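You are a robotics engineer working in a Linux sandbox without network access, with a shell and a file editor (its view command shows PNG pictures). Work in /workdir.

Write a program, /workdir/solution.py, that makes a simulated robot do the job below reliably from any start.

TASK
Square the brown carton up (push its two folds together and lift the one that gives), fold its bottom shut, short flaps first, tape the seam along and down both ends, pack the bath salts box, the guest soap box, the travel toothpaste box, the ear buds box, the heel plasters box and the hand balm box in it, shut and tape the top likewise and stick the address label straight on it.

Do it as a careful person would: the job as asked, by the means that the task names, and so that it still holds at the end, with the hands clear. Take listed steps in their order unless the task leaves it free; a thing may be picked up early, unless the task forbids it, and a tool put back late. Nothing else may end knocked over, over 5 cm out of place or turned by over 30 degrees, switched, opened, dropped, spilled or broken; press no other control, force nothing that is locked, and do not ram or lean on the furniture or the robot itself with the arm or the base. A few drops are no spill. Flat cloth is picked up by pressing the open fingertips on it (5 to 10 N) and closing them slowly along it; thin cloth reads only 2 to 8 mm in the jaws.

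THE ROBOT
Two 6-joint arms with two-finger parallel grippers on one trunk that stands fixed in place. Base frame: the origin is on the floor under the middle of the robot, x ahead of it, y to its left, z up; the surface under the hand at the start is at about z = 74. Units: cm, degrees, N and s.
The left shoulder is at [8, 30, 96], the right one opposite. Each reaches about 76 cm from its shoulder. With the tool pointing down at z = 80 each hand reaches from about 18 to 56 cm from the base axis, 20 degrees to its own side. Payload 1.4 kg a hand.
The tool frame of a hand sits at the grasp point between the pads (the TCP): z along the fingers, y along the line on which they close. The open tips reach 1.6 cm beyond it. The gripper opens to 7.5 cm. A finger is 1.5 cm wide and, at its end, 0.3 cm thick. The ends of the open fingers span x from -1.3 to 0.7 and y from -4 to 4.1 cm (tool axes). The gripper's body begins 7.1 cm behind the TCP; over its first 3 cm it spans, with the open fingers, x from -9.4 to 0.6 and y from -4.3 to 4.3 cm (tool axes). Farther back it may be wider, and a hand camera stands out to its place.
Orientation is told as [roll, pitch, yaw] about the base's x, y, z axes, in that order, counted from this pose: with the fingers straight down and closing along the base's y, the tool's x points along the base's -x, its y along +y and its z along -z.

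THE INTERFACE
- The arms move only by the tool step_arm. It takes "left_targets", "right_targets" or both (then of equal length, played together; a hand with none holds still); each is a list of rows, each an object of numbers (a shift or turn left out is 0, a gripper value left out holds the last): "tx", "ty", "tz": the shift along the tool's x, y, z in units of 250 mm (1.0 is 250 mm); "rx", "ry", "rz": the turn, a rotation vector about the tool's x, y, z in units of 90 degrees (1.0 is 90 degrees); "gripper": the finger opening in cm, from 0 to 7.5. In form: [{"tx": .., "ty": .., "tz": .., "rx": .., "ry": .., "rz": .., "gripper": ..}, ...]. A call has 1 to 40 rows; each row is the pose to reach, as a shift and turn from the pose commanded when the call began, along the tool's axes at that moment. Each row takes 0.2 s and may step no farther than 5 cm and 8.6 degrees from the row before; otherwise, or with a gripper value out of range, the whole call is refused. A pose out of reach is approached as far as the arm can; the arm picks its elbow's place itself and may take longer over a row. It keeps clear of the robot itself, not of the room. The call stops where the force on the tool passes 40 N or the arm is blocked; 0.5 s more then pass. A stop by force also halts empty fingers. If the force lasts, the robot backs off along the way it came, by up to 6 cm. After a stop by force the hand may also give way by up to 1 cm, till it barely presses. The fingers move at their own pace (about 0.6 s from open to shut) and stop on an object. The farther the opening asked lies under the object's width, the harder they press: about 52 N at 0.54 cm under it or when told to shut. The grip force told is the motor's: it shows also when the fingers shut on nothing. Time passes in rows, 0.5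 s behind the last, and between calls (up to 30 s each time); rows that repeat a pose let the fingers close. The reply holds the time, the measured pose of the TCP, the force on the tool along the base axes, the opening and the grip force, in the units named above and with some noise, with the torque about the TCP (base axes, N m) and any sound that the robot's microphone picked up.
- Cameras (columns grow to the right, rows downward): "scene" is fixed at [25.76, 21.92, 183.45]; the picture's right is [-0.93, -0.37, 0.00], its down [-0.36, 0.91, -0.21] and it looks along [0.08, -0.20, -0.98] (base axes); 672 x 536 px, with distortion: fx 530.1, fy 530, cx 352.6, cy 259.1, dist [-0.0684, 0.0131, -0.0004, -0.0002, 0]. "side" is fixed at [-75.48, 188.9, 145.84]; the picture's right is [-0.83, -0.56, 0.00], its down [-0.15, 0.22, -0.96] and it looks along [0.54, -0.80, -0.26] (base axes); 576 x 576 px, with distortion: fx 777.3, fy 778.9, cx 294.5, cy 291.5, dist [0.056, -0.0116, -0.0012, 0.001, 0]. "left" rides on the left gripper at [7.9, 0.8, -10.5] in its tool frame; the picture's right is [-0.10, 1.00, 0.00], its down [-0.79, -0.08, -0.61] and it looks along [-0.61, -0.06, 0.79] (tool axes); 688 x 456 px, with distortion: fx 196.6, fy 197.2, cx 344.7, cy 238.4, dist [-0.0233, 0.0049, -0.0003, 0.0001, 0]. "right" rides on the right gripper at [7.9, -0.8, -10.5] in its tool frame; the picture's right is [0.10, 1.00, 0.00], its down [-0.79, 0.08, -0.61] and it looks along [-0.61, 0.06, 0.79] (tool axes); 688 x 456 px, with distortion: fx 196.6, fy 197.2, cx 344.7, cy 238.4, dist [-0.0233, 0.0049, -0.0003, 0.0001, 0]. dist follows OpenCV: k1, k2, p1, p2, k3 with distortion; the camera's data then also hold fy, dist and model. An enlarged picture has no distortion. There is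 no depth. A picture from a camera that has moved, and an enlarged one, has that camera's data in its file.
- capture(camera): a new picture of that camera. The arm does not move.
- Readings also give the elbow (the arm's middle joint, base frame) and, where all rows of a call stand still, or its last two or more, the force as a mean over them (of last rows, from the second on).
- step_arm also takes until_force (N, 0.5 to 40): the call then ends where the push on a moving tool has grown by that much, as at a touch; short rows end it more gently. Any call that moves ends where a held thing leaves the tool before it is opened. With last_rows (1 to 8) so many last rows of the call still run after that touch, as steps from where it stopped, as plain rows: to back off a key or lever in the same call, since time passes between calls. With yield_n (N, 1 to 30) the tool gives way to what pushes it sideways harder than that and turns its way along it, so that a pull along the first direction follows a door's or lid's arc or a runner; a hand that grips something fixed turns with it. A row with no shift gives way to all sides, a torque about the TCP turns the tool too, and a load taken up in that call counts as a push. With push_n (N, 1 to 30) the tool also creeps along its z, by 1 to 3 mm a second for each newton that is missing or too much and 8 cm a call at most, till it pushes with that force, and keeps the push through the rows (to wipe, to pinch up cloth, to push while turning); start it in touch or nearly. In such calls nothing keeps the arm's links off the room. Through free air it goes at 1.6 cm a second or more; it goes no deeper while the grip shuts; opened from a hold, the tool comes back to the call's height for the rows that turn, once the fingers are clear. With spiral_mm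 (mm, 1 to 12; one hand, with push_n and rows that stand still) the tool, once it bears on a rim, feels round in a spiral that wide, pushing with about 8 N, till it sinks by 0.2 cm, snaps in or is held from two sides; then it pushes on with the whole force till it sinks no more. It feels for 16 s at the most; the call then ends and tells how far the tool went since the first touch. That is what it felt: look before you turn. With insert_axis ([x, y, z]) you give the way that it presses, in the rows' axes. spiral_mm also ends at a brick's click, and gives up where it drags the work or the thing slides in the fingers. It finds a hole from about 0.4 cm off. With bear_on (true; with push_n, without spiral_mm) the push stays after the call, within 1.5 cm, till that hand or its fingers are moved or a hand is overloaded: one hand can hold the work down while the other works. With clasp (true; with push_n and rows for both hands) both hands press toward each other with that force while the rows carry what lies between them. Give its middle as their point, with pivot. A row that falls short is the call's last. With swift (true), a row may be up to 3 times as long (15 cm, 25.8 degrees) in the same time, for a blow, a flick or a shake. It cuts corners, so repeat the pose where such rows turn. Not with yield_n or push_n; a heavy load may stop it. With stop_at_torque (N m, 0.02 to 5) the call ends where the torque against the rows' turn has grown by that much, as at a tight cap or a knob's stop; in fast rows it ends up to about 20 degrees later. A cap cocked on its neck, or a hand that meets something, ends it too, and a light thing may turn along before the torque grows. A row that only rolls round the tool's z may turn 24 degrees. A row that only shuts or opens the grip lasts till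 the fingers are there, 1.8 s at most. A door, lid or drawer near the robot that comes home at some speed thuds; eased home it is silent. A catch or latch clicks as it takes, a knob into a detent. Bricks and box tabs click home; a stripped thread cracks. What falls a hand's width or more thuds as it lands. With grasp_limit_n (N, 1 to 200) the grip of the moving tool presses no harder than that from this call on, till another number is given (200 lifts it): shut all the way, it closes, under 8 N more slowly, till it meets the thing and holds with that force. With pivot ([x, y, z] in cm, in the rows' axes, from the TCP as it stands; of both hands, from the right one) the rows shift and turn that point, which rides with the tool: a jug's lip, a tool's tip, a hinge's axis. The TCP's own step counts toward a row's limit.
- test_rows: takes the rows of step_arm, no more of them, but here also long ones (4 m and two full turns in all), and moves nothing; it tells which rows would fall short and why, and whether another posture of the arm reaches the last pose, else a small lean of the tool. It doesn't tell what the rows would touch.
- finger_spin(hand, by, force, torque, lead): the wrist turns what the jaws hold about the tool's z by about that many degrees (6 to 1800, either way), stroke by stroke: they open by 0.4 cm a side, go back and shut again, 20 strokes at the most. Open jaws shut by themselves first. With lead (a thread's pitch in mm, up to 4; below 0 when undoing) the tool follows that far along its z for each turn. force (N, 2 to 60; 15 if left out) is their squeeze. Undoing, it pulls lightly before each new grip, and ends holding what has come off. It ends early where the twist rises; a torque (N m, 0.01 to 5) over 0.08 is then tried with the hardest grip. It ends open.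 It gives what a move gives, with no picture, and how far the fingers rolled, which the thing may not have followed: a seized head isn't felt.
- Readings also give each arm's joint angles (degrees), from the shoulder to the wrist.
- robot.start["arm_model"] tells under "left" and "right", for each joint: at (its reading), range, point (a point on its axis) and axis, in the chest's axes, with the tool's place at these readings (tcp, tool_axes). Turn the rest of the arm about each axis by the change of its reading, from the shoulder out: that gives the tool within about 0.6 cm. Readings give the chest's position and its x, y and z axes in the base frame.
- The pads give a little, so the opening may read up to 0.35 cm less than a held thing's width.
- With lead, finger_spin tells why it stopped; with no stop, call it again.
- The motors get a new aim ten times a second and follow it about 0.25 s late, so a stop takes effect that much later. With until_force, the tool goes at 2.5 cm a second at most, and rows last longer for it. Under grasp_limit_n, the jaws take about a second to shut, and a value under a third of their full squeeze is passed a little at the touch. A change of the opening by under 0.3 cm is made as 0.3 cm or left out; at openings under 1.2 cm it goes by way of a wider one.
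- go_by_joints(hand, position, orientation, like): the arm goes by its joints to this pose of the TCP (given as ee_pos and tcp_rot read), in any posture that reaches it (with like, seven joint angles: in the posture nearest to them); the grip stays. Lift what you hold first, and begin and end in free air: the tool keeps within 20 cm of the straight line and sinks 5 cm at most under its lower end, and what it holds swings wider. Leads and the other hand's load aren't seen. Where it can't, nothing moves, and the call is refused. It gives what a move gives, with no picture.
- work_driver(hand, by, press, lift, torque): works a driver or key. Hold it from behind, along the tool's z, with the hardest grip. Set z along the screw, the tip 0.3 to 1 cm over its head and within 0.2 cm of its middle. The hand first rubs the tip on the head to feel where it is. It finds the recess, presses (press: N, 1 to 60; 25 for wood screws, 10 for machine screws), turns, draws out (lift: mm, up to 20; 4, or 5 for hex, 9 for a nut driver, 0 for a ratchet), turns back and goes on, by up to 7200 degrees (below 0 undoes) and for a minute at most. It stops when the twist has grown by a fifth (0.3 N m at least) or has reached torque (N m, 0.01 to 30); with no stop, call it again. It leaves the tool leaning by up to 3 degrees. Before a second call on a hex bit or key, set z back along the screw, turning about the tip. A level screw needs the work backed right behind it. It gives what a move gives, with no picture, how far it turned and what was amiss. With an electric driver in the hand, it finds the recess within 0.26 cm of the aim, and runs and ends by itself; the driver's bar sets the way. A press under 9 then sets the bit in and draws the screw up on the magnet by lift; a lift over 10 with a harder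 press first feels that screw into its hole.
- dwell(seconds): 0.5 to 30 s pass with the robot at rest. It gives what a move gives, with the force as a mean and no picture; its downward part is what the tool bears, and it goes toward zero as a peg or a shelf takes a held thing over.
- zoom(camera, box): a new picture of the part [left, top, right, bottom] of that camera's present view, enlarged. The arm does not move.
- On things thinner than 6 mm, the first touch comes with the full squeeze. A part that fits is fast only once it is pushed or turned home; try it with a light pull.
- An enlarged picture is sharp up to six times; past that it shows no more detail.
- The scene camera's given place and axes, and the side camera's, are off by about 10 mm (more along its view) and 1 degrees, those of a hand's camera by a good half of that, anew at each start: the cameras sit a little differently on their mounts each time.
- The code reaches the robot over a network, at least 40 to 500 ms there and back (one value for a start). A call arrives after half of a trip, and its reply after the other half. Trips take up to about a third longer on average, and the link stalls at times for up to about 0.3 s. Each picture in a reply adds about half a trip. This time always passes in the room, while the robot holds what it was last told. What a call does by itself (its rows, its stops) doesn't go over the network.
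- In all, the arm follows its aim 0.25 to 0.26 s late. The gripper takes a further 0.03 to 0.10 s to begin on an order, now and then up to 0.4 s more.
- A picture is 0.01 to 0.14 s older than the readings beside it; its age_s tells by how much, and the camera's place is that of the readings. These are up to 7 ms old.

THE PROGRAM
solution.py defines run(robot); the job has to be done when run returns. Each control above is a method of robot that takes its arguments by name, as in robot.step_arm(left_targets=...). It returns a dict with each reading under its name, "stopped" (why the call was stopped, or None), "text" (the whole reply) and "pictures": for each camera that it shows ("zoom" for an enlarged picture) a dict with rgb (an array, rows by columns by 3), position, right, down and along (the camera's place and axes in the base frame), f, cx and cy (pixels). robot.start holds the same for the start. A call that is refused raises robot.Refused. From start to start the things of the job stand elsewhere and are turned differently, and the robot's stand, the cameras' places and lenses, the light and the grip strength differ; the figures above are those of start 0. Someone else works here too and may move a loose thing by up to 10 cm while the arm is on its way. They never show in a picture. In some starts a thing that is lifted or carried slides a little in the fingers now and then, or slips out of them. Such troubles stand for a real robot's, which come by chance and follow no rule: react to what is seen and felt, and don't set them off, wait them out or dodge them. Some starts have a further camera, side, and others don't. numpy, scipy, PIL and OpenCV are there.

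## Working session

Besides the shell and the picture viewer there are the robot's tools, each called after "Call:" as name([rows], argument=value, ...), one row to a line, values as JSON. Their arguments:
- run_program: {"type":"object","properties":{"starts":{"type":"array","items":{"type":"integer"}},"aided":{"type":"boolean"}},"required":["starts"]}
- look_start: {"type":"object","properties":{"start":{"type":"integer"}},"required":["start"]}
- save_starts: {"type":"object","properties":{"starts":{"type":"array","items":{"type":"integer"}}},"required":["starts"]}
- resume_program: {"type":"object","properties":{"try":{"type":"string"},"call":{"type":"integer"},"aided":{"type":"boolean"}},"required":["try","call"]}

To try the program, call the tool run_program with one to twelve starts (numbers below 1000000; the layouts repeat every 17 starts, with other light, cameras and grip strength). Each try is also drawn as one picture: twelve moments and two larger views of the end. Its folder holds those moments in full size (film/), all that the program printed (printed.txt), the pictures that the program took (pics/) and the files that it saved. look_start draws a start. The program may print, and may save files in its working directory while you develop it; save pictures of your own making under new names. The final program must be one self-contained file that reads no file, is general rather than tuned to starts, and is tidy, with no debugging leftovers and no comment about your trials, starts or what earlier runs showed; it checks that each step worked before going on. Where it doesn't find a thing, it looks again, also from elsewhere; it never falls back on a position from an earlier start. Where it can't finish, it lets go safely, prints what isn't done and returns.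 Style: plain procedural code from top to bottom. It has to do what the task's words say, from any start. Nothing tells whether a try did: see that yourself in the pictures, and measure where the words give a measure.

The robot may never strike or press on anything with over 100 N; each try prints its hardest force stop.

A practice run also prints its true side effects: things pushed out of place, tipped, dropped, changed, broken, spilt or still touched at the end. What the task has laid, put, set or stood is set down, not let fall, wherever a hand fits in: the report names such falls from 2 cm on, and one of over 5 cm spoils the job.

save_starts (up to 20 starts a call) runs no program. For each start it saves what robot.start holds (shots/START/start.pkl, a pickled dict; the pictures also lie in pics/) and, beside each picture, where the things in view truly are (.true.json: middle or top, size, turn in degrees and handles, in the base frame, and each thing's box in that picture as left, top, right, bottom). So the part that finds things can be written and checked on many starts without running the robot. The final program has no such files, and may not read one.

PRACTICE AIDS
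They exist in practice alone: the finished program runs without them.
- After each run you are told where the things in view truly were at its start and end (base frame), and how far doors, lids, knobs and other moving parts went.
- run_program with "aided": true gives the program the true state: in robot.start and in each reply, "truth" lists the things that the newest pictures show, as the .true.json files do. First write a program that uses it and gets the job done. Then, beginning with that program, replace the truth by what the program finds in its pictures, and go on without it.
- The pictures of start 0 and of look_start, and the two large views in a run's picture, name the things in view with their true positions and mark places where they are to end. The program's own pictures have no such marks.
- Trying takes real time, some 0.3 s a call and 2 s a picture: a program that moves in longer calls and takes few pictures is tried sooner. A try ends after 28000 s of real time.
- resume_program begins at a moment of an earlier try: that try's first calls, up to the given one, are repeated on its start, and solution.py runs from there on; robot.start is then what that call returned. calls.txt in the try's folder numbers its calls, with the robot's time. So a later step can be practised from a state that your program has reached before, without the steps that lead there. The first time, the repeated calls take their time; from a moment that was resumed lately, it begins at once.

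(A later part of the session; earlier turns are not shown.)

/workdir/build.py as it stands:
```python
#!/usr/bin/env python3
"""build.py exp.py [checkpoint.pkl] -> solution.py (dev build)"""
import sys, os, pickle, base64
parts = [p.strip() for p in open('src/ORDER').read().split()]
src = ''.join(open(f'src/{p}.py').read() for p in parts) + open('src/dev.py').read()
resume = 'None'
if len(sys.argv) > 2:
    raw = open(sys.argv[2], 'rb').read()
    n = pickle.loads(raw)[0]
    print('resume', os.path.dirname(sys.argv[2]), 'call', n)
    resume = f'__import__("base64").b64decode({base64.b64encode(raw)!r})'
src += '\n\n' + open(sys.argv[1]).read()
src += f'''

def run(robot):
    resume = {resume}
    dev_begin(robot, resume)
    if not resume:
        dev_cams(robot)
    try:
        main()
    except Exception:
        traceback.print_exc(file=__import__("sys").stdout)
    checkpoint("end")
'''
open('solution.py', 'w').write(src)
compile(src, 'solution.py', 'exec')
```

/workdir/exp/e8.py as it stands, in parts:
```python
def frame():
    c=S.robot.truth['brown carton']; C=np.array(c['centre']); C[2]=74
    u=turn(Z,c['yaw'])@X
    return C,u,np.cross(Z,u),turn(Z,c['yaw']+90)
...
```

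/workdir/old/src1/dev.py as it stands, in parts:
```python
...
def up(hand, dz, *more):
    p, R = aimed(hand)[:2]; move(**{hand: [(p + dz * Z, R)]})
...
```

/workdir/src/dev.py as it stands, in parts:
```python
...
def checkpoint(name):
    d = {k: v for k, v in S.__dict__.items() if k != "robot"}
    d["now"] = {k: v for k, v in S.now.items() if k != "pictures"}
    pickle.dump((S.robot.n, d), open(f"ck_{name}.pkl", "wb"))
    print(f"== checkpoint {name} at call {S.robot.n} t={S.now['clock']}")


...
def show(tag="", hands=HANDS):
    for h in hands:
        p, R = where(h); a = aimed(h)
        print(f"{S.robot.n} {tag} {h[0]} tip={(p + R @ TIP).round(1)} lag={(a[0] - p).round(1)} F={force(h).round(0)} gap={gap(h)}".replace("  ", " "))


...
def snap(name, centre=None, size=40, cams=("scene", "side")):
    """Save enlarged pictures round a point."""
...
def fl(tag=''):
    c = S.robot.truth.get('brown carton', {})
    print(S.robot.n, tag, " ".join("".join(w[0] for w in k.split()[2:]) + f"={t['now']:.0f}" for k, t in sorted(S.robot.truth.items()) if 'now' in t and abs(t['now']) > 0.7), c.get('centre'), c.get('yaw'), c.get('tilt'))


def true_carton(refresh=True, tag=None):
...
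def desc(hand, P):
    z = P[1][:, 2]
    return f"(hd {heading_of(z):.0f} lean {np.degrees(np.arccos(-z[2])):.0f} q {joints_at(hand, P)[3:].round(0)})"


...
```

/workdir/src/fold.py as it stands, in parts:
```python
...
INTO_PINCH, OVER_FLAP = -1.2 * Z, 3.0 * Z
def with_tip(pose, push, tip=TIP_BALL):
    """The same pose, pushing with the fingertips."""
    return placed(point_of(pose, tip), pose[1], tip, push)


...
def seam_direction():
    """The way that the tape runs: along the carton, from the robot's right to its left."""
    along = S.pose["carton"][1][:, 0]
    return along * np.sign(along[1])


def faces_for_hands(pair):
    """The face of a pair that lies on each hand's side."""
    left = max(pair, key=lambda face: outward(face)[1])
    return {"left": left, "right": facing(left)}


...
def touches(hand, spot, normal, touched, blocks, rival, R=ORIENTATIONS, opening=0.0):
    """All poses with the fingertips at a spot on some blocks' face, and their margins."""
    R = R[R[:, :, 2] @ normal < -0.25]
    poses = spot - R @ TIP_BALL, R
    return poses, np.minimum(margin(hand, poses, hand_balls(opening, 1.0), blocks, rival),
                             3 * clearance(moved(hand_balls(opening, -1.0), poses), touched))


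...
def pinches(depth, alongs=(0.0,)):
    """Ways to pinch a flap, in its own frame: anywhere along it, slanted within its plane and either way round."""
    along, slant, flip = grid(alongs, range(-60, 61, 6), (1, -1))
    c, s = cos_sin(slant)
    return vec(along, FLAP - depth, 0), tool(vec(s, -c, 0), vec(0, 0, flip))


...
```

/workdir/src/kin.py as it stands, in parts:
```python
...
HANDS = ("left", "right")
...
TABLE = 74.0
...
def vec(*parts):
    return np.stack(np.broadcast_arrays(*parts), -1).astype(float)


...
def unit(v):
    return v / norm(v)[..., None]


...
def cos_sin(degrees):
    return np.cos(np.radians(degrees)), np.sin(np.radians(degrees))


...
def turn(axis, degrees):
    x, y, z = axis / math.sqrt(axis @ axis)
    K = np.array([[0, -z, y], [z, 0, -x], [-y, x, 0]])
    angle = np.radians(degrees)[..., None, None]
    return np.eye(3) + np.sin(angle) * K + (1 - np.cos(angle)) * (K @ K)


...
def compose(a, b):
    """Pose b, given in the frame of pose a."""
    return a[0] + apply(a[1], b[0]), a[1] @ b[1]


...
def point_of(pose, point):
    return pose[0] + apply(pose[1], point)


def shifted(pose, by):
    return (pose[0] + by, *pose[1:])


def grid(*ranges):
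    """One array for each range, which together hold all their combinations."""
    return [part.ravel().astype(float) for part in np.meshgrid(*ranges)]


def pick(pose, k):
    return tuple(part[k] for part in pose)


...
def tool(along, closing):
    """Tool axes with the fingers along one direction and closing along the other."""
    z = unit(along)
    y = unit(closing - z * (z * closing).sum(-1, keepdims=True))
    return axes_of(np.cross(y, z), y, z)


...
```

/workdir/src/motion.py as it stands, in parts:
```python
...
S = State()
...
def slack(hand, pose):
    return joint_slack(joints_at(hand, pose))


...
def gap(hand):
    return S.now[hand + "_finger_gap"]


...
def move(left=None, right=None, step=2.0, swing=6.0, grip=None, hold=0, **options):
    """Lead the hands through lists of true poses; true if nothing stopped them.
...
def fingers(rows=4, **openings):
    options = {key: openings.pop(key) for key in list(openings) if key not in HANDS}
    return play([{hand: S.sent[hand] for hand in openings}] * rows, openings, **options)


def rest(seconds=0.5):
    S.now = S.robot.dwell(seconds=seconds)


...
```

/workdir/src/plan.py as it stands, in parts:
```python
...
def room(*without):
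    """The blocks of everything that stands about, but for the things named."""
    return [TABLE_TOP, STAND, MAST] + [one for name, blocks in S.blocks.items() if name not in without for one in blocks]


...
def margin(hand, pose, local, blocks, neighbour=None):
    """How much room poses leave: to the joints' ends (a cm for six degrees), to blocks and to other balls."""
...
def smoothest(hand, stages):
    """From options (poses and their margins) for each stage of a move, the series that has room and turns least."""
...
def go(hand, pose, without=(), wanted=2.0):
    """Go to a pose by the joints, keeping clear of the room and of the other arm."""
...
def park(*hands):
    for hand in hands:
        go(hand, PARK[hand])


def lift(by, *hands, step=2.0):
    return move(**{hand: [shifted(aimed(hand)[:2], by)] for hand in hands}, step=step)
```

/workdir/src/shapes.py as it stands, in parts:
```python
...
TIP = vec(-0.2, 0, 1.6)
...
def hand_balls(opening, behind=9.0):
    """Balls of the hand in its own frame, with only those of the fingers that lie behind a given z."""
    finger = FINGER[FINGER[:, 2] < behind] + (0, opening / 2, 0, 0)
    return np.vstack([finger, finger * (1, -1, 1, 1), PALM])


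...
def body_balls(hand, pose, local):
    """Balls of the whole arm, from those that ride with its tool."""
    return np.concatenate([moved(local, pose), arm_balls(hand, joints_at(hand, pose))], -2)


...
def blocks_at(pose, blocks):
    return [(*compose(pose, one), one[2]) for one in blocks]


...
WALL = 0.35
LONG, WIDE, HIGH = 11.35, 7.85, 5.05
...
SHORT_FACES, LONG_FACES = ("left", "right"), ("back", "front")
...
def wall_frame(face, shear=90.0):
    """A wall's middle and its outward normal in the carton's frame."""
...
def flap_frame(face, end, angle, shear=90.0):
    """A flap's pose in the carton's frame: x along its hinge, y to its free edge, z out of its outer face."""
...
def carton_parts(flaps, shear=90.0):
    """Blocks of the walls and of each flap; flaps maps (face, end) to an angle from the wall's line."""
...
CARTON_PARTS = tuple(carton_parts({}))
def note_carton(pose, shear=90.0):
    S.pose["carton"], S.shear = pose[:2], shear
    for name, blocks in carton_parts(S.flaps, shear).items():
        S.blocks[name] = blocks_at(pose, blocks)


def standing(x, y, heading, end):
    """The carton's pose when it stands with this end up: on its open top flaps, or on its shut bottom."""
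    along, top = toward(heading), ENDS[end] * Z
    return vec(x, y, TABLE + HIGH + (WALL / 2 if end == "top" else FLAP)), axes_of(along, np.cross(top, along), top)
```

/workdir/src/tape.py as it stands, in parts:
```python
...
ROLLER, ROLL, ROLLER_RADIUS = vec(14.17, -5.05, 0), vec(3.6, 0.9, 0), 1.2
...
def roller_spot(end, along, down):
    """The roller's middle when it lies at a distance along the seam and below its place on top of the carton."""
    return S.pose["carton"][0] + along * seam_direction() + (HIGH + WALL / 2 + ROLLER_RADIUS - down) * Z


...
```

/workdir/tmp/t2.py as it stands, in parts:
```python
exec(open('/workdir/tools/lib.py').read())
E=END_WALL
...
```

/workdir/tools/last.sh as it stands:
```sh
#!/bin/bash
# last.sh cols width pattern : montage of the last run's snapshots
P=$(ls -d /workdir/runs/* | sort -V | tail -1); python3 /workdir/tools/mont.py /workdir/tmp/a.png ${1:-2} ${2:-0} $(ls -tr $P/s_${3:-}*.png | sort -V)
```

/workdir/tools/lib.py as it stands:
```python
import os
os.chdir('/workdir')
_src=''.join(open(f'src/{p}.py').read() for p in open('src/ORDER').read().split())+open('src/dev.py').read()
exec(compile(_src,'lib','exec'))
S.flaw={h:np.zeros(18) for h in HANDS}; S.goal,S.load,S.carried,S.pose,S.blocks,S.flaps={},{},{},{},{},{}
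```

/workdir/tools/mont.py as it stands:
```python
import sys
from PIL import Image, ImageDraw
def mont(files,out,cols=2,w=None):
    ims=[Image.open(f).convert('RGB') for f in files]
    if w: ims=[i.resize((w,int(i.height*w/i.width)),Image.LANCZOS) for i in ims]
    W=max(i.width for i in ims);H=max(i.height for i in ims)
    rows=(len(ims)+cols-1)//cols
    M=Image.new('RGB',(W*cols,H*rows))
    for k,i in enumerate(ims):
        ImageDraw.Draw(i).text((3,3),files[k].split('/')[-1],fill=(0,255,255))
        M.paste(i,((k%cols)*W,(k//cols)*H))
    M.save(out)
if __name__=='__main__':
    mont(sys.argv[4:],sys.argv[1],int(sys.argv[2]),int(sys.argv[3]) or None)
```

```bash
cd /workdir && cat > src/turn.py <<'E'


# ---------------------------------------------------------------- turning the carton over

def carton_blocks(pose, *without):
    return blocks_at(pose, [one for name, blocks in carton_parts(S.flaps, S.shear).items() if name not in without for one in blocks])


def lowest(pose):
    return min(centre[2] - abs(R[2]) @ half for centre, R, half in carton_blocks(pose))


def tumble(start, angle, place, spin=0.0, clear=0.0):
    """The carton's poses as it is turned about its long axis on the table, while it slides to a place and spins about the vertical."""
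    poses = []
    for t in np.linspace(0, 1, 1 + round(abs(angle) / 15)):
        pose = start[0] + t * (place - start[0]) * (1, 1, 0), turn(Z, t * spin) @ start[1] @ turn(X, t * angle)
        poses.append(shifted(pose, (TABLE + clear * (0 < t < 1) - lowest(pose)) * Z))
    return poses


def edge_grips(face, alongs=(0.0,)):
    """Ways to take the edge between a long wall and the shut bottom, in the carton's frame."""
    along, slant, flip = grid(alongs, range(-48, 49, 6), (1, -1))
    middle, out = wall_frame(face, S.shear)
    inward, across = unit(Z - out), unit(Z + out)
    c, s = cos_sin(slant[:, None])
    R = tool(c * inward + s * X, flip[:, None] * across)
    return middle + WALL / 2 * out - (HIGH + WALL / 2) * Z + along[:, None] * X + 3.2 * inward - R @ TIP, R


def best_grip(hand, grips, poses, opening):
    margins = [margin(hand, compose(pose, grips), hand_balls(opening), room(*CARTON_PARTS)) for pose in poses]
    first = compose(poses[0], grips)
    margins = np.minimum.reduce(margins + [slack(hand, shifted(first, -4.5 * first[1][:, :, 2])) / 6])
    k = np.argmax(np.minimum(margins, 2.5) - abs(grips[1][:, 0, 2]))
    return pick(grips, k), margins[k]
E
cat > tmp/t.py <<'E'
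exec(open('tools/lib.py').read())
S.flaps={(f,'bottom'):90 for f in SHORT_FACES+LONG_FACES}
note_carton(standing(48.8,-7.4,-25,'bottom'),87)
faces=faces_for_hands(LONG_FACES); print(faces)
for hand in HANDS:
  for face in LONG_FACES:
    for ang in (90,-90):
      for place in ((48,-7),(44,-4),(44,4),(44,-12)):
        poses=tumble(S.pose['carton'],ang,vec(*place,0))
        e=point_of(poses[-1],wall_frame(face)[0]-5*Z)
        if e[2]<80: continue
        g,m=best_grip(hand,edge_grips(face),poses,7.5)
        print(hand,face,ang,place,round(m,1),desc(hand,compose(poses[0],g)),desc(hand,compose(poses[-1],g)))
E
python3 tmp/t.py
```

```text
{'left': 'back', 'right': 'front'}
left back 90 (48, -7) 3.6 (hd -63 lean 58 q [ -2.  33. -33.]) (hd 13 lean 58 q [ 46. -54.  -2.])
left back 90 (44, -4) 4.9 (hd -69 lean 55 q [ 10.  37. -28.]) (hd 19 lean 55 q [ 55. -54. -13.])
left back 90 (44, 4) 4.1 (hd -83 lean 50 q [ 39.  42. -19.]) (hd 33 lean 50 q [ 63. -50. -17.])
left back 90 (44, -12) 2.9 (hd -57 lean 62 q [-13.  29. -36.]) (hd 7 lean 62 q [ 44. -57.  -4.])
left front -90 (48, -7) 4.6 (hd 7 lean 62 q [ 37. -55.   2.]) (hd -57 lean 62 q [-21.  26. -38.])
left front -90 (44, -4) 4.6 (hd 7 lean 62 q [ 37. -55.   2.]) (hd -57 lean 62 q [-26.  27. -37.])
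left front -90 (44, 4) 4.6 (hd 7 lean 62 q [ 37. -55.   2.]) (hd -57 lean 62 q [-23.  37. -30.])
left front -90 (44, -12) 4.6 (hd 7 lean 62 q [ 37. -55.   2.]) (hd -57 lean 62 q [-24.  19. -43.])
right back 90 (48, -7) -8.7 (hd -57 lean 62 q [110.  59.  64.]) (hd 7 lean 62 q [-35.  19.  64.])
right back 90 (44, -4) -8.7 (hd -57 lean 62 q [110.  59.  64.]) (hd 7 lean 62 q [-33.  27.  69.])
right back 90 (44, 4) -8.7 (hd -57 lean 62 q [110.  59.  64.]) (hd 7 lean 62 q [-25.  35.  76.])
right back 90 (44, -12) -8.7 (hd -57 lean 62 q [110.  59.  64.]) (hd 7 lean 62 q [-39.  14.  61.])
right front -90 (48, -7) -8.0 (hd 7 lean 62 q [ -39.   28. -110.]) (hd -57 lean 62 q [ 106.   56. -107.])
right front -90 (44, -4) -9.8 (hd 7 lean 62 q [-31.  16.  62.]) (hd -57 lean 62 q [117.  56.  73.])
right front -90 (44, 4) -10.5 (hd 7 lean 62 q [-31.  16.  62.]) (hd -57 lean 62 q [121.  54.  80.])
right front -90 (44, -12) 0.2 (hd 7 lean 62 q [ -39.   28. -110.]) (hd -57 lean 62 q [  83.   56. -107.])
```

```bash
cd /workdir && cat > exp/e40.py <<'E'
def main():
    poses=tumble(S.pose['carton'],90,vec(46,-5,0))
    gr=edge_grips('back'); keep=abs(gr[1][:,0,2])<0.25
    g,m=best_grip('left',pick(gr,keep),poses,7.5)
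    P=compose(poses[0],g); print(m,desc('left',P))
    fingers(left=7.5)
    go('left',shifted(P,-4.5*P[1][:,2]))
    move([P],step=0.8); show('at',['left']); snap('a',poses[0][0],45); checkpoint('edge')
    fingers(8,left=0,grasp_limit_n=10); show('shut',['left']); fl(); print(S.now['left_grip_force']); snap('b',poses[0][0],45)
    rest(2); show('2s',['left']); fl()
    if gap('left')>1:
        for p in poses[1:]:
            move([compose(p,g)],step=1.0,swing=4); show('',['left']); fl()
        snap('c',poses[0][0],45)
E
python3 build.py exp/e40.py runs/052_start5/ck_laid.pkl
```

```text
resume runs/052_start5 call 223
```

Call:
resume_program(try="runs/052_start5", call=223, aided=true)

```text
start 5: the program ran to its end; ended at 440 s after 1 calls; force stops 0; side effects: none; picture: runs/056_start5/film.png
truly, at the start (base frame, cm): brown carton middle [50.3, 3.5, 74.2], turned -90.0 degrees; bath salts box middle [52.3, 31.6, 76.0], turned -140.0 degrees; brown carton inside top [45.8, 3.5, 81.8], turned -90.0 degrees; guest soap box middle [43.6, 20.6, 75.5], turned 149.0 degrees; travel toothpaste box middle [70.2, 3.2, 75.4], turned -93.0 degrees; ear buds box middle [60.4, -30.4, 75.9], turned 28.0 degrees; heel plasters box middle [54.5, 46.1, 75.2], turned -149.0 degrees; hand balm box middle [46.7, -31.2, 76.0], turned -75.0 degrees; address label middle [69.8, 25.5, 81.5], turned -74.0 degrees; brown carton back bottom flap middle [41.3, -11.5, 75.1], turned to 0.0 degrees (shut 90.0, open 0.0); brown carton right bottom flap middle [41.7, -15.0, 74.4], turned to -0.0 degrees (shut 90.0, open 0.0); brown carton back wall middle [50.2, -11.5, 75.1], turned to 178.0 degrees (shut 90.0, open 0.0); brown carton front bottom flap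 middle [41.4, 3.5, 74.2], turned to 0.0 degrees (shut 90.0, open 0.0); brown carton left bottom flap middle [41.8, 7.0, 74.8], turned to 0.0 degrees (shut 90.0, open 0.0); brown carton left wall middle [50.3, 7.0, 74.8], turned to 2.0 degrees (shut 90.0, open 0.0); brown carton back top flap middle [59.1, -11.5, 75.1], turned to 0.0 degrees (shut 90.0, open 0.0)
truly, at the end (base frame, cm): brown carton middle [45.4, -14.3, 86.6], turned -25.0 degrees; bath salts box middle [52.3, 31.6, 76.0], turned -140.0 degrees; brown carton inside top [48.6, -7.3, 91.1], turned -25.0 degrees; guest soap box middle [43.6, 21.0, 75.5], turned 151.0 degrees; travel toothpaste box middle [70.2, 3.2, 75.4], turned -93.0 degrees; ear buds box middle [60.4, -30.4, 75.9], turned 28.0 degrees; heel plasters box middle [54.5, 46.1, 75.2], turned -149.0 degrees; hand balm box middle [46.7, -31.2, 76.0], turned -75.0 degrees; address label middle [69.8, 25.5, 81.5], turned -74.0 degrees; red tape gun middle [45.7, -49.8, 76.9], turned 62.0 degrees
truly, parts that move: brown carton back bottom flap turns from 90 (shut) to 0 (open) degrees: 0 at the start, 0 to 0 on the way, 0 at the end; brown carton right bottom flap turns from 90 (shut) to 0 (open) degrees: -0 at the start, -0 to -0 on the way, -0 at the end; brown carton back wall turns from 90 (shut) to 0 (open) degrees: 178 at the start, 178 to 178 on the way, 178 at the end; brown carton front bottom flap turns from 90 (shut) to 0 (open) degrees: 0 at the start, 0 to 0 on the way, 0 at the end; brown carton left bottom flap turns from 90 (shut) to 0 (open) degrees: 0 at the start, 0 to 0 on the way, 0 at the end; brown carton left wall turns from 90 (shut) to 0 (open) degrees: 2 at the start, 2 to 2 on the way, 2 at the end; brown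 carton back top flap turns from 90 (shut) to 0 (open) degrees: 0 at the start, 0 to 0 on the way, 0 at the end
-7.425873831268882 (hd -98 lean 46 q [79. 47. -7.])
Traceback (most recent call last):
  File "solution.py", line 1246, in run
    main()
    ~~~~^^
  File "solution.py", line 1230, in main
    go('left',shifted(P,-4.5*P[1][:,2]))
    ~~^^^^^^^^^^^^^^^^^^^^^^^^^^^^^^^^^^
  File "solution.py", line 585, in go
    raise Trouble("a place is out of reach")
<run_path>.Trouble: a place is out of reach
== checkpoint end at call 224 t=439.9
```

```bash
cd /workdir && tools/last.sh 1 1000
```

```text
ls: cannot access '/workdir/runs/056_start5/s_*.png': No such file or directory
Traceback (most recent call last):
  File "/workdir/tools/mont.py", line 14, in <module>
    mont(sys.argv[4:],sys.argv[1],int(sys.argv[2]),int(sys.argv[3]) or None)
    ~~~~^^^^^^^^^^^^^^^^^^^^^^^^^^^^^^^^^^^^^^^^^^^^^^^^^^^^^^^^^^^^^^^^^^^^
  File "/workdir/tools/mont.py", line 6, in mont
    W=max(i.width for i in ims);H=max(i.height for i in ims)
ValueError: max() iterable argument is empty
```

View /workdir/tmp/a.png

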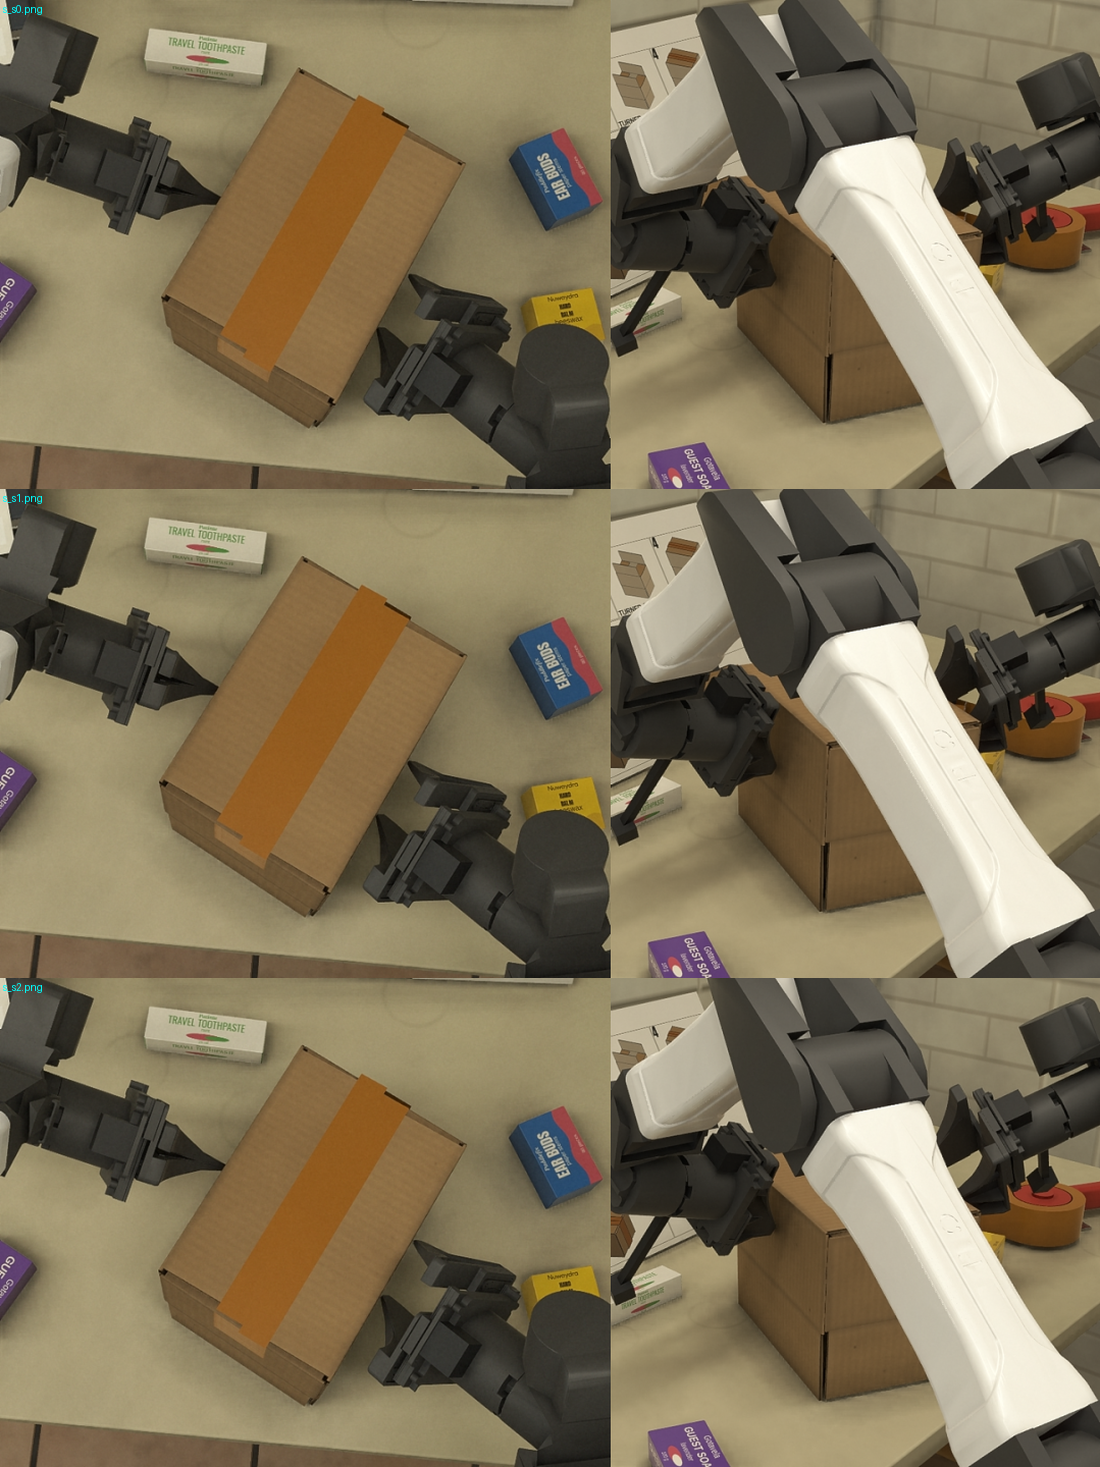

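```bash
cd /workdir && sed -i 's/<0.25/<0.55/' exp/e40.py && python3 build.py exp/e40.py runs/052_start5/ck_laid.pkl
```

```text
resume runs/052_start5 call 223
```

Call:
resume_program(try="runs/052_start5", call=223, aided=true)

```text
start 5: the program ran to its end; ended at 457 s after 9 calls; force stops 0; side effects: none; picture: runs/057_start5/film.png
truly, at the start (base frame, cm): brown carton middle [50.3, 3.5, 74.2], turned -90.0 degrees; bath salts box middle [52.3, 31.6, 76.0], turned -140.0 degrees; brown carton inside top [45.8, 3.5, 81.8], turned -90.0 degrees; guest soap box middle [43.6, 20.6, 75.5], turned 149.0 degrees; travel toothpaste box middle [70.2, 3.2, 75.4], turned -93.0 degrees; ear buds box middle [60.4, -30.4, 75.9], turned 28.0 degrees; heel plasters box middle [54.5, 46.1, 75.2], turned -149.0 degrees; hand balm box middle [46.7, -31.2, 76.0], turned -75.0 degrees; address label middle [69.8, 25.5, 81.5], turned -74.0 degrees; brown carton back bottom flap middle [41.3, -11.5, 75.1], turned to 0.0 degrees (shut 90.0, open 0.0); brown carton right bottom flap middle [41.7, -15.0, 74.4], turned to -0.0 degrees (shut 90.0, open 0.0); brown carton back wall middle [50.2, -11.5, 75.1], turned to 178.0 degrees (shut 90.0, open 0.0); brown carton front bottom flap middle [41.4, 3.5, 74.2], turned to 0.0 degrees (shut 90.0, open 0.0); brown carton left bottom flap middle [41.8, 7.0, 74.8], turned to 0.0 degrees (shut 90.0, open 0.0); brown carton left wall middle [50.3, 7.0, 74.8], turned to 2.0 degrees (shut 90.0, open 0.0); brown carton back top flap middle [59.1, -11.5, 75.1], turned to 0.0 degrees (shut 90.0, open 0.0)
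truly, at the end (base frame, cm): brown carton middle [44.3, -17.0, 86.6], turned -25.0 degrees; bath salts box middle [52.3, 31.6, 76.0], turned -140.0 degrees; brown carton inside top [47.6, -10.1, 91.1], turned -25.0 degrees; guest soap box middle [43.6, 21.0, 75.5], turned 151.0 degrees; travel toothpaste box middle [70.2, 3.2, 75.4], turned -93.0 degrees; ear buds box middle [60.4, -30.4, 75.9], turned 28.0 degrees; heel plasters box middle [54.5, 46.1, 75.2], turned -149.0 degrees; hand balm box middle [46.7, -31.2, 76.0], turned -75.0 degrees; address label middle [69.8, 25.5, 81.5], turned -74.0 degrees; brown carton back wall middle [51.5, -3.4, 86.6], turned to 92.6 degrees (shut 90.0, open 0.0); brown carton back bottom flap middle [49.8, -6.8, 91.7], turned to 90.3 degrees (shut 90.0, open 0.0); brown carton left bottom flap middle [41.2, -7.2, 91.1], turned to 94.0 degrees (shut 90.0, open 0.0); brown carton right bottom flap middle [54.6, -13.2, 91.3], turned to 90.7 degrees (shut 90.0, open 0.0); brown carton back top flap middle [51.5, -3.3, 77.8], turned to -1.3 degrees (shut 90.0, open 0.0); brown carton front bottom flap middle [46.0, -13.5, 91.7], turned to 90.3 degrees (shut 90.0, open 0.0); brown carton left wall middle [37.8, -5.4, 86.6], turned to 87.4 degrees (shut 90.0, open 0.0)
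truly, parts that move: brown carton back bottom flap turns from 90 (shut) to 0 (open) degrees: 0 at the start, 0 to 90.3 on the way, 90.3 at the end; brown carton right bottom flap turns from 90 (shut) to 0 (open) degrees: -0 at the start, -0 to 90.9 on the way, 90.7 at the end; brown carton back wall turns from 90 (shut) to 0 (open) degrees: 178 at the start, 92.6 to 178 on the way, 92.6 at the end; brown carton front bottom flap turns from 90 (shut) to 0 (open) degrees: 0 at the start, 0 to 90.3 on the way, 90.3 at the end; brown carton left bottom flap turns from 90 (shut) to 0 (open) degrees: 0 at the start, 0 to 94.1 on the way, 94 at the end; brown carton left wall turns from 90 (shut) to 0 (open) degrees: 2 at the start, 2 to 87.4 on the way, 87.4 at the end; brown carton back top flap turns from 90 (shut) to 0 (open) degrees: 0 at the start, -1.3 to 1.9 on the way, -1.3 at the end
-6.509869148034793 (hd -90 lean 48 q [ 58.  45. -13.])
226 at l tip=[51.5 -2.5 89.4] lag=[ 0. -0.1 0.1] F=[1. 0. 2.] gap=7.45
== checkpoint edge at call 228 t=447.2
  [call 229 step_arm: stopped in row 4 (left hand): the held thing left the tool; the commanded pose is now the measured one]
229 shut l tip=[51.7 -2.9 89.9] lag=[-0.3 0.2 -1.1] F=[ 6. -1. 0.] gap=0.0
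229  bbf=90 btf=-1 bw=93 fbf=90 lbf=94 lw=87 rbf=91 [44.3, -17.0, 86.6] -25.0 90
24.2
232 2s l tip=[51.7 -2.9 89.9] lag=[-0.3 0.2 -1.1] F=[ 5. -1. -1.] gap=0.0
232  bbf=90 btf=-1 bw=93 fbf=90 lbf=94 lw=87 rbf=91 [44.3, -17.0, 86.6] -25.0 90
== checkpoint end at call 232 t=457.1
```

```bash
cd /workdir && python3 - <<'E'
s=open('src/turn.py').read()
s=s[:s.index("def edge_grips")]+'''def side_pinches():
    """Ways to pinch a long flap by one of its ends, in its own frame."""
    end, slant, flip, height = grid((1, -1), range(30, 56, 4), (1, -1), (3.5, 4.2))
    c, s = cos_sin(slant)
    return vec(end * 10.1, height, 0), tool(vec(-end * c, s, 0), vec(0, 0, flip))


def best_grip(hand, grips, poses, opening):
    """Of some grips in the carton's frame the one that leaves most room through all its poses, and that margin."""
    margins = [margin(hand, compose(pose, grips), hand_balls(opening), room(*CARTON_PARTS)) for pose in poses]
    for pose in (poses[0], poses[-1]):
        place, R = compose(pose, grips)
        margins.append(slack(hand, (place - 4.5 * R[:, :, 2], R)) / 6)
    least = np.minimum.reduce(margins)
    k = np.argmax(np.minimum(least, 2.5) + 0.05 * np.mean(margins, 0))
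    return pick(grips, k), least[k]


def backed_off(pose, by=4.5):
    return shifted(pose[:2], -by * pose[1][:, 2])


def carry(hand, grip, poses):
    """Lead the pinched carton through its poses and let go of it."""
    move(**{hand: [compose(pose, grip) for pose in poses[1:]]}, step=1.2, swing=4.0, hold=2); fl('carried'); show('', [hand])
    fingers(**{hand: 3.0})
    note_carton(poses[-1], S.shear)


def lay_on_side(place):
    """Pinch the far top flap by its end, past the short flap, and lay the carton on its near wall."""
    start, far = S.pose["carton"], faces_for_hands(LONG_FACES)["left"]
    poses = tumble(start, 90 if far == "back" else -90, place, clear=0.2)
    grip, least = best_grip("left", compose(flap_frame(far, "top", 0, S.shear), side_pinches()), poses, 3.0)
    pinch, inward = compose(start, grip), -seam_direction()
    spot = roller_spot(None, 0, ROLLER_RADIUS - 0.5)
    (press,), also = smoothest("right", [touches("right", spot, Z, room(), room(*CARTON_PARTS), body_balls("left", pinch, hand_balls(3.0)))])
    print("lay", least, also, desc("left", pinch), desc("left", compose(poses[-1], grip)), desc("right", press))
    fingers(left=3.0, right=0)
    go("right", shifted(press, 3 * Z))
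    go("left", shifted(pinch, -4 * inward))
    move(right=[press, with_tip(press, -28 * Z)], step=0.8); fl('pressed')
    move([shifted(pinch, -2.5 * inward), with_tip(pinch, 5 * inward)], step=0.6, hold=2); fl('in'); show(); snap('a', start[0], 45)
    fingers(5, left=0)
    move([pinch], [press], step=0.8); fl('pinched'); show()
    lift(4 * Z, "right")
    park("right")
    carry("left", grip, poses); snap('b', start[0], 45)
    move([shifted(compose(poses[-1], grip), -4 * inward)], step=1.0)


def raise_carton(face, end, angle, place, spin=0.0):
    """Pinch the upper long flap of the lying carton and stand it up."""
    poses = tumble(S.pose["carton"], angle, place, spin, clear=0.2)
    grip, least = best_grip("left", compose(flap_frame(face, end, 0, S.shear), pinches(1.5, (-4, 0, 4))), poses, 4.0)
    pinch = compose(poses[0], grip)
    print("raise", least, grip[0], desc("left", pinch), desc("left", compose(poses[-1], grip)))
    fingers(left=4.0)
    go("left", backed_off(pinch, 5.5))
    move([pinch], step=1.0)
    fingers(5, left=0)
    carry("left", grip, poses)
    lift(OVER_FLAP - INTO_PINCH, "left")
'''
open('src/turn.py','w').write(s)
E
cat > tmp/t.py <<'E'
exec(open('tools/lib.py').read())
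S.flaps={(f,'bottom'):90 for f in SHORT_FACES+LONG_FACES}
note_carton(standing(48.8,-7.4,-25,'bottom'),87)
start=S.pose['carton']
for face,ang in (('back',90),('front',-90)):
  for place in ((48,-7),(52,-7),(48,0),(48,-12)):
    for spin in (0,-20,20):
        poses=tumble(start,ang,vec(*place,0),spin)
        g,m=best_grip('left',compose(flap_frame(face,'top',0,87),side_pinches()),poses,3)
        p2=tumble(poses[-1],ang,vec(48,-7,0),-spin)
        g2,m2=best_grip('left',compose(flap_frame(face,'top',0,87),pinches(1.5,(-4,0,4))),p2,4)
        print(face,place,spin,round(m,1),desc('left',compose(poses[0],g)),desc('left',compose(poses[-1],g)),round(m2,1),desc('left',compose(p2[0],g2)),desc('left',compose(p2[-1],g2)))
E
python3 tmp/t.py
```

```text
back (48, -7) 0 1.2 (hd -25 lean 48 q [-26. -10.  -9.]) (hd 17 lean 90 q [-79. -74.  90.]) 2.9 (hd -61 lean 90 q [-65.  46. -90.]) (hd -25 lean 54 q [ 15. -21. -16.])
back (48, -7) -20 0.7 (hd -25 lean 36 q [ -3.  -7. -10.]) (hd 9 lean 90 q [-80. -60.  90.]) 3.7 (hd -75 lean 90 q [-58.  61. -90.]) (hd -25 lean 60 q [ -3. -25. -16.])
back (48, -7) 20 -8.5 (hd -25 lean 60 q [-52. -12.  -7.]) (hd 25 lean 90 q [-75. -87.  90.]) 0.9 (hd -53 lean 90 q [-76.  39. -90.]) (hd -25 lean 42 q [ 46. -16. -19.])
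back (52, -7) 0 1.8 (hd -25 lean 48 q [-26. -10.  -9.]) (hd 17 lean 90 q [-74. -70.  90.]) 2.9 (hd -61 lean 90 q [-65.  48. -90.]) (hd -25 lean 54 q [  9. -23. -18.])
back (52, -7) -20 1.4 (hd -25 lean 36 q [ -3.  -7. -10.]) (hd 9 lean 90 q [-75. -56.  90.]) 3.6 (hd -75 lean 90 q [-48.  62. -90.]) (hd -25 lean 60 q [ -3. -25. -16.])
back (52, -7) 20 -0.1 (hd -25 lean 60 q [-52. -12.  -7.]) (hd 25 lean 90 q [-71. -83.  90.]) 1.6 (hd -47 lean 90 q [-72.  33. -90.]) (hd -25 lean 48 q [ 28. -19. -18.])
back (48, 0) 0 0.4 (hd -25 lean 36 q [ -5.  -7. -10.]) (hd 29 lean 90 q [-83. -79.  90.]) 2.6 (hd -61 lean 90 q [-68.  55. -90.]) (hd -25 lean 54 q [ 15. -21. -16.])
back (48, 0) -20 -5.2 (hd -25 lean 36 q [ -3.  -7. -10.]) (hd 9 lean 90 q [-89. -52.  90.]) 2.9 (hd -75 lean 90 q [-53.  66. -90.]) (hd -25 lean 60 q [  2. -23. -14.])
back (48, 0) 20 -0.8 (hd -25 lean 60 q [-50. -12.  -7.]) (hd 25 lean 90 q [-85. -83.  90.]) 0.7 (hd -53 lean 90 q [-78.  48. -90.]) (hd -25 lean 42 q [ 46. -16. -19.])
back (48, -12) 0 1.5 (hd -25 lean 52 q [-35. -10.  -8.]) (hd 13 lean 90 q [-74. -73.  90.]) 2.7 (hd -55 lean 90 q [-65.  33. -90.]) (hd -25 lean 60 q [  2. -23. -14.])
back (48, -12) -20 2.0 (hd -25 lean 36 q [ -3.  -7. -10.]) (hd 9 lean 90 q [-73. -64.  90.]) 4.6 (hd -75 lean 90 q [-54.  56. -90.]) (hd -25 lean 60 q [ -3. -25. -16.])
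back (48, -12) 20 -14.4 (hd -25 lean 44 q [-39. -10. 169.]) (hd 41 lean 90 q [143. -73.  90.]) 1.3 (hd -53 lean 90 q [-73.  32. -90.]) (hd -25 lean 42 q [ 46. -16. -19.])
front (48, -7) 0 -0.3 (hd -25 lean 36 q [  8. -18. -27.]) (hd -79 lean 90 q [-84.  40. -90.]) 1.1 (hd 5 lean 90 q [-45. -74.  90.]) (hd -25 lean 60 q [-15. -10.  -6.])
front (48, -7) -20 1.1 (hd -25 lean 36 q [  9. -18. -27.]) (hd -99 lean 90 q [-79.  70. -90.]) 0.8 (hd 3 lean 90 q [-45. -72.  90.]) (hd -25 lean 42 q [26. -6. -7.])
front (48, -7) 20 -0.5 (hd -25 lean 36 q [  8. -18. -27.]) (hd -59 lean 90 q [-82.  11. -90.]) -12.2 (hd 25 lean 90 q [-20. -87.  90.]) (hd -25 lean 60 q [-11.  -9.  -5.])
front (52, -7) 0 0.7 (hd -25 lean 36 q [  8. -18. -27.]) (hd -79 lean 90 q [-78.  44. -90.]) 2.3 (hd 5 lean 90 q [-39. -70.  90.]) (hd -25 lean 60 q [-15. -10.  -6.])
front (52, -7) -20 1.8 (hd -25 lean 36 q [  8. -18. -27.]) (hd -99 lean 90 q [-73.  71. -90.]) 3.2 (hd -15 lean 90 q [-55. -49.  90.]) (hd -25 lean 60 q [-11.  -9.  -5.])
front (52, -7) 20 0.4 (hd -25 lean 36 q [  8. -18. -27.]) (hd -59 lean 90 q [-77.  15. -90.]) -6.4 (hd 25 lean 90 q [-20. -84.  90.]) (hd -25 lean 60 q [-11.  -9.  -5.])
front (48, 0) 0 -5.5 (hd -25 lean 36 q [  8. -18. -27.]) (hd -79 lean 90 q [-91.  50. -90.]) 2.6 (hd 5 lean 90 q [-54. -68.  90.]) (hd -25 lean 60 q [-11.  -9.  -5.])
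front (48, 0) -20 0.4 (hd -25 lean 36 q [  9. -18. -27.]) (hd -99 lean 90 q [-84.  79. -90.]) 0.8 (hd 9 lean 90 q [-57. -75.  90.]) (hd -25 lean 36 q [39. -5. -7.])
front (48, 0) 20 -5.6 (hd -25 lean 36 q [  8. -18. -27.]) (hd -59 lean 90 q [-92.  19. -90.]) -6.4 (hd 25 lean 90 q [-21. -84.  90.]) (hd -25 lean 60 q [-11.  -9.  -5.])
front (48, -12) 0 0.6 (hd -25 lean 36 q [  8. -18. -27.]) (hd -79 lean 90 q [-78.  35. -90.]) -1.7 (hd 5 lean 90 q [-38. -78.  90.]) (hd -25 lean 60 q [-19. -11.  -6.])
front (48, -12) -20 1.8 (hd -25 lean 36 q [  9. -18. -27.]) (hd -99 lean 90 q [-74.  64. -90.]) 0.2 (hd -15 lean 90 q [-47. -55.  90.]) (hd -25 lean 60 q [-11.  -9.  -5.])
front (48, -12) 20 0.7 (hd -25 lean 36 q [  8. -18. -27.]) (hd -59 lean 90 q [-75.   7. -90.]) -12.2 (hd 25 lean 90 q [-20. -89.  90.]) (hd -25 lean 60 q [-11.  -9.  -5.])
```

```bash
cd /workdir && sed -i 's/def lay_on_side(place):/def lay_on_side(place, spin):/; s/-90, place, clear=0.2)/-90, place, spin, clear=0.2)/' src/turn.py && cat > exp/e41.py <<'E'
def main():
    lay_on_side(vec(49,-11,0),-15); true_carton(2,tag='lying'); checkpoint('lying')
    raise_carton('back','top',90,vec(48,-7,0),15); park('left'); true_carton(2,tag='up')
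    snap('c',S.pose['carton'][0],45); checkpoint('upright')
E
python3 build.py exp/e41.py runs/052_start5/ck_laid.pkl
```

```text
resume runs/052_start5 call 223
```

Call:
resume_program(try="runs/052_start5", call=223, aided=true)

```text
start 5: the program ran to its end; ended at 481 s after 21 calls; force stops 0; side effects: parcel back bottom is still touched; picture: runs/058_start5/film.png
truly, at the start (base frame, cm): brown carton middle [50.3, 3.5, 74.2], turned -90.0 degrees; bath salts box middle [52.3, 31.6, 76.0], turned -140.0 degrees; brown carton inside top [45.8, 3.5, 81.8], turned -90.0 degrees; guest soap box middle [43.6, 20.6, 75.5], turned 149.0 degrees; travel toothpaste box middle [70.2, 3.2, 75.4], turned -93.0 degrees; ear buds box middle [60.4, -30.4, 75.9], turned 28.0 degrees; heel plasters box middle [54.5, 46.1, 75.2], turned -149.0 degrees; hand balm box middle [46.7, -31.2, 76.0], turned -75.0 degrees; address label middle [69.8, 25.5, 81.5], turned -74.0 degrees; brown carton back bottom flap middle [41.3, -11.5, 75.1], turned to 0.0 degrees (shut 90.0, open 0.0); brown carton right bottom flap middle [41.7, -15.0, 74.4], turned to -0.0 degrees (shut 90.0, open 0.0); brown carton back wall middle [50.2, -11.5, 75.1], turned to 178.0 degrees (shut 90.0, open 0.0); brown carton front bottom flap middle [41.4, 3.5, 74.2], turned to 0.0 degrees (shut 90.0, open 0.0); brown carton left bottom flap middle [41.8, 7.0, 74.8], turned to 0.0 degrees (shut 90.0, open 0.0); brown carton left wall middle [50.3, 7.0, 74.8], turned to 2.0 degrees (shut 90.0, open 0.0); brown carton back top flap middle [59.1, -11.5, 75.1], turned to 0.0 degrees (shut 90.0, open 0.0)
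truly, at the end (base frame, cm): brown carton middle [44.6, -20.7, 88.2], turned -13.0 degrees; bath salts box middle [52.3, 31.6, 76.0], turned -140.0 degrees; brown carton inside top [45.7, -13.0, 92.5], turned -13.0 degrees; guest soap box middle [41.4, 9.6, 75.5], turned 109.0 degrees; travel toothpaste box middle [70.2, 3.2, 75.4], turned -93.0 degrees; ear buds box middle [60.4, -30.4, 75.9], turned 28.0 degrees; heel plasters box middle [54.5, 46.1, 75.2], turned -149.0 degrees; hand balm box middle [46.7, -31.2, 76.0], turned -75.0 degrees; address label middle [69.8, 25.5, 81.5], turned -74.0 degrees; brown carton back wall middle [48.8, -5.9, 88.1], turned to 92.6 degrees (shut 90.0, open 0.0); brown carton back bottom flap middle [47.1, -9.4, 93.2], turned to 90.3 degrees (shut 90.0, open 0.0); brown carton left bottom flap middle [38.9, -11.6, 91.4], turned to 93.9 degrees (shut 90.0, open 0.0); brown carton left wall middle [36.0, -10.7, 86.4], turned to 87.4 degrees (shut 90.0, open 0.0); brown carton right bottom flap middle [53.1, -14.6, 93.9], turned to 90.7 degrees (shut 90.0, open 0.0); brown carton front bottom flap middle [44.7, -16.7, 93.1], turned to 90.3 degrees (shut 90.0, open 0.0); brown carton back top flap middle [50.3, -5.8, 79.4], turned to -7.2 degrees (shut 90.0, open 0.0)
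truly, parts that move: brown carton back bottom flap turns from 90 (shut) to 0 (open) degrees: 0 at the start, 0 to 90.4 on the way, 90.3 at the end; brown carton right bottom flap turns from 90 (shut) to 0 (open) degrees: -0 at the start, -0 to 90.9 on the way, 90.7 at the end; brown carton back wall turns from 90 (shut) to 0 (open) degrees: 178 at the start, 92.6 to 178 on the way, 92.6 at the end; brown carton front bottom flap turns from 90 (shut) to 0 (open) degrees: 0 at the start, 0 to 90.3 on the way, 90.3 at the end; brown carton left bottom flap turns from 90 (shut) to 0 (open) degrees: 0 at the start, 0 to 94.1 on the way, 93.9 at the end; brown carton left wall turns from 90 (shut) to 0 (open) degrees: 2 at the start, 2 to 87.4 on the way, 87.4 at the end; brown carton back top flap turns from 90 (shut) to 0 (open) degrees: 0 at the start, -7.3 to 1.1 on the way, -7.2 at the end; brown carton right wall turns from 90 (shut) to 0 (open) degrees: 87.4 at the start, 87.4 to 87.4 on the way, 87.4 at the end
lay 2.5532358637967265 2.4023942303100743 (hd -25 lean 36 q [-3. -5. -9.]) (hd 14 lean 90 q [-70. -67.  89.]) (hd 0 lean 48 q [ 17.  28. -31.])
  [call 227 text: right hand out of reach, approached as far as the arm can: row 21 (row 21: the arm would meet the other arm; short by 0.6 cm and 1.0 degrees)]
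227 pressed bbf=90 btf=1 bw=93 fbf=90 lbf=94 lw=87 rbf=91 [45.8, -17.2, 86.6] -16.0 90
  [call 228 text: left hand out of reach, approached as far as the arm can: row 1 (row 1: the arm would meet the other arm; short by 1.0 cm and 0.0 degrees)]
228 in bbf=90 btf=1 bw=93 fbf=90 lbf=94 lw=87 rbf=91 [45.8, -17.2, 86.6] -16.0 90
228 l tip=[41.7 4.8 77.3] lag=[-0.1 -0.3 -0.6] F=[1. 2. 4.] gap=2.99
228 r tip=[48.7 -7.7 91.4] lag=[ 0.2 0.2 -0.3] F=[-3. -2. 21.] gap=0.0
  [call 232 step_arm: stopped in row 2 (left hand): the arm was blocked (hand on something outside); the commanded pose is now the m]
232 pinched bbf=90 btf=1 bw=93 fbf=90 lbf=94 lw=87 rbf=91 [45.8, -17.2, 86.6] -16.0 90
232 l tip=[42.  4.8 77.5] lag=[-0.2 -0.4 -0.8] F=[ 0. 1. -0.] gap=0.0
232 r tip=[49.4 -7.7 92.6] lag=[-0.  0.3 -0. ] F=[0. 0. 2.] gap=0.0
235 carried bbf=90 btf=-7 bw=93 fbf=90 lbf=94 lw=87 rbf=91 [46.8, -21.1, 86.6] -13.0 90
235 l tip=[48.3 2.8 95.7] lag=[ 0.3 -0.7 -6. ] F=[-3. 7. 15.] gap=0.0
243 C lying O=[ 46.7 -13.   88.2] hd=-13 e3=[ 0.16 -0.04 -0.99] th=87 err=0.3 bb=90 bt=-7 fb=90 ft=1 lb=94 lt=1 rb=91
== checkpoint lying at call 243 t=478.5
raise -10.65057220397982 [ 4.35 -7.67 11.1 ] (hd -13 lean 129 q [-109.  -23.   22.]) (hd -28 lean 98 q [-98.  -7.  96.])
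Traceback (most recent call last):
  File "solution.py", line 1283, in run
    main()
    ~~~~^^
  File "solution.py", line 1273, in main
    raise_carton('back','top',90,vec(48,-7,0),15); park('left'); true_carton(2,tag='up')
    ~~~~~~~~~~~~^^^^^^^^^^^^^^^^^^^^^^^^^^^^^^^^^
  File "solution.py", line 1086, in raise_carton
    go("left", backed_off(pinch, 5.5))
    ~~^^^^^^^^^^^^^^^^^^^^^^^^^^^^^^^^
  File "solution.py", line 585, in go
    raise Trouble("a place is out of reach")
<run_path>.Trouble: a place is out of reach
== checkpoint end at call 244 t=480.8
```

```bash
cd /workdir && grep -h -o "stopped in row [0-9]* ([a-z]* hand): .*" runs/*/printed.txt | sed 's/row [0-9]* ([a-z]* hand)//; s/at [0-9]* N//' | sort | uniq -c; ls runs/058_start5/film; python3 - <<'E'
import pickle
n,d=pickle.load(open('runs/052_start5/ck_laid.pkl','rb'))
print(list(d['blocks'])); print(d['pose']['carton']); print(d['flaps'], d['goal'])
E
```

```text
      1 stopped in : the arm was blocked (hand on something outside); the commanded pose is now the m]
      1 stopped in : the force on the tool changed by as much as was asked; the commanded pose now lies on the row's line, as far along as the tool got
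      3 stopped in : the force on the tool changed by as much as was asked; the commanded pose now lies on the row's line, as far along as the tool got]
      3 stopped in : the force on the tool passed its limit  (the readings are from after the]
      1 stopped in : the held thing left the tool; the commanded pose is now the measured one]
00_438s.png
01_438s.png
02_461s.png
03_461s.png
04_461s.png
05_461s.png
06_479s.png
07_479s.png
08_479s.png
09_479s.png
10_481s.png
11_481s.png
['walls', ('left', 'top'), ('left', 'bottom'), ('right', 'top'), ('right', 'bottom'), ('back', 'top'), ('back', 'bottom'), ('front', 'top'), ('front', 'bottom'), 'bath salts box', 'guest soap box', 'travel toothpaste box', 'ear buds box', 'heel plasters box', 'hand balm box', 'feeder', 'gun']
(array([48.80159712, -7.41168861, 86.6       ]), array([[ 0.90630779, -0.42261826, -0.        ],
       [-0.42261826, -0.90630779, -0.        ],
       [ 0.        ,  0.        , -1.        ]]))
{('left', 'bottom'): 94.1, ('right', 'bottom'): 90.0, ('back', 'bottom'): 90.3, ('front', 'bottom'): 90.3, ('front', 'top'): 1.0, ('left', 'top'): 1.2} {'left': (array([ 15.,  58., 100.]), array([[-0.29619813, -0.93969262,  0.17101007],
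       [-0.81379768,  0.34202014,  0.46984631],
       [-0.5       ,  0.        , -0.8660254 ]])), 'right': (array([ 15., -58., 100.]), array([[-0.29619813,  0.93969262,  0.17101007],
       [ 0.81379768,  0.34202014, -0.46984631],
       [-0.5       ,  0.        , -0.8660254 ]]))}
```

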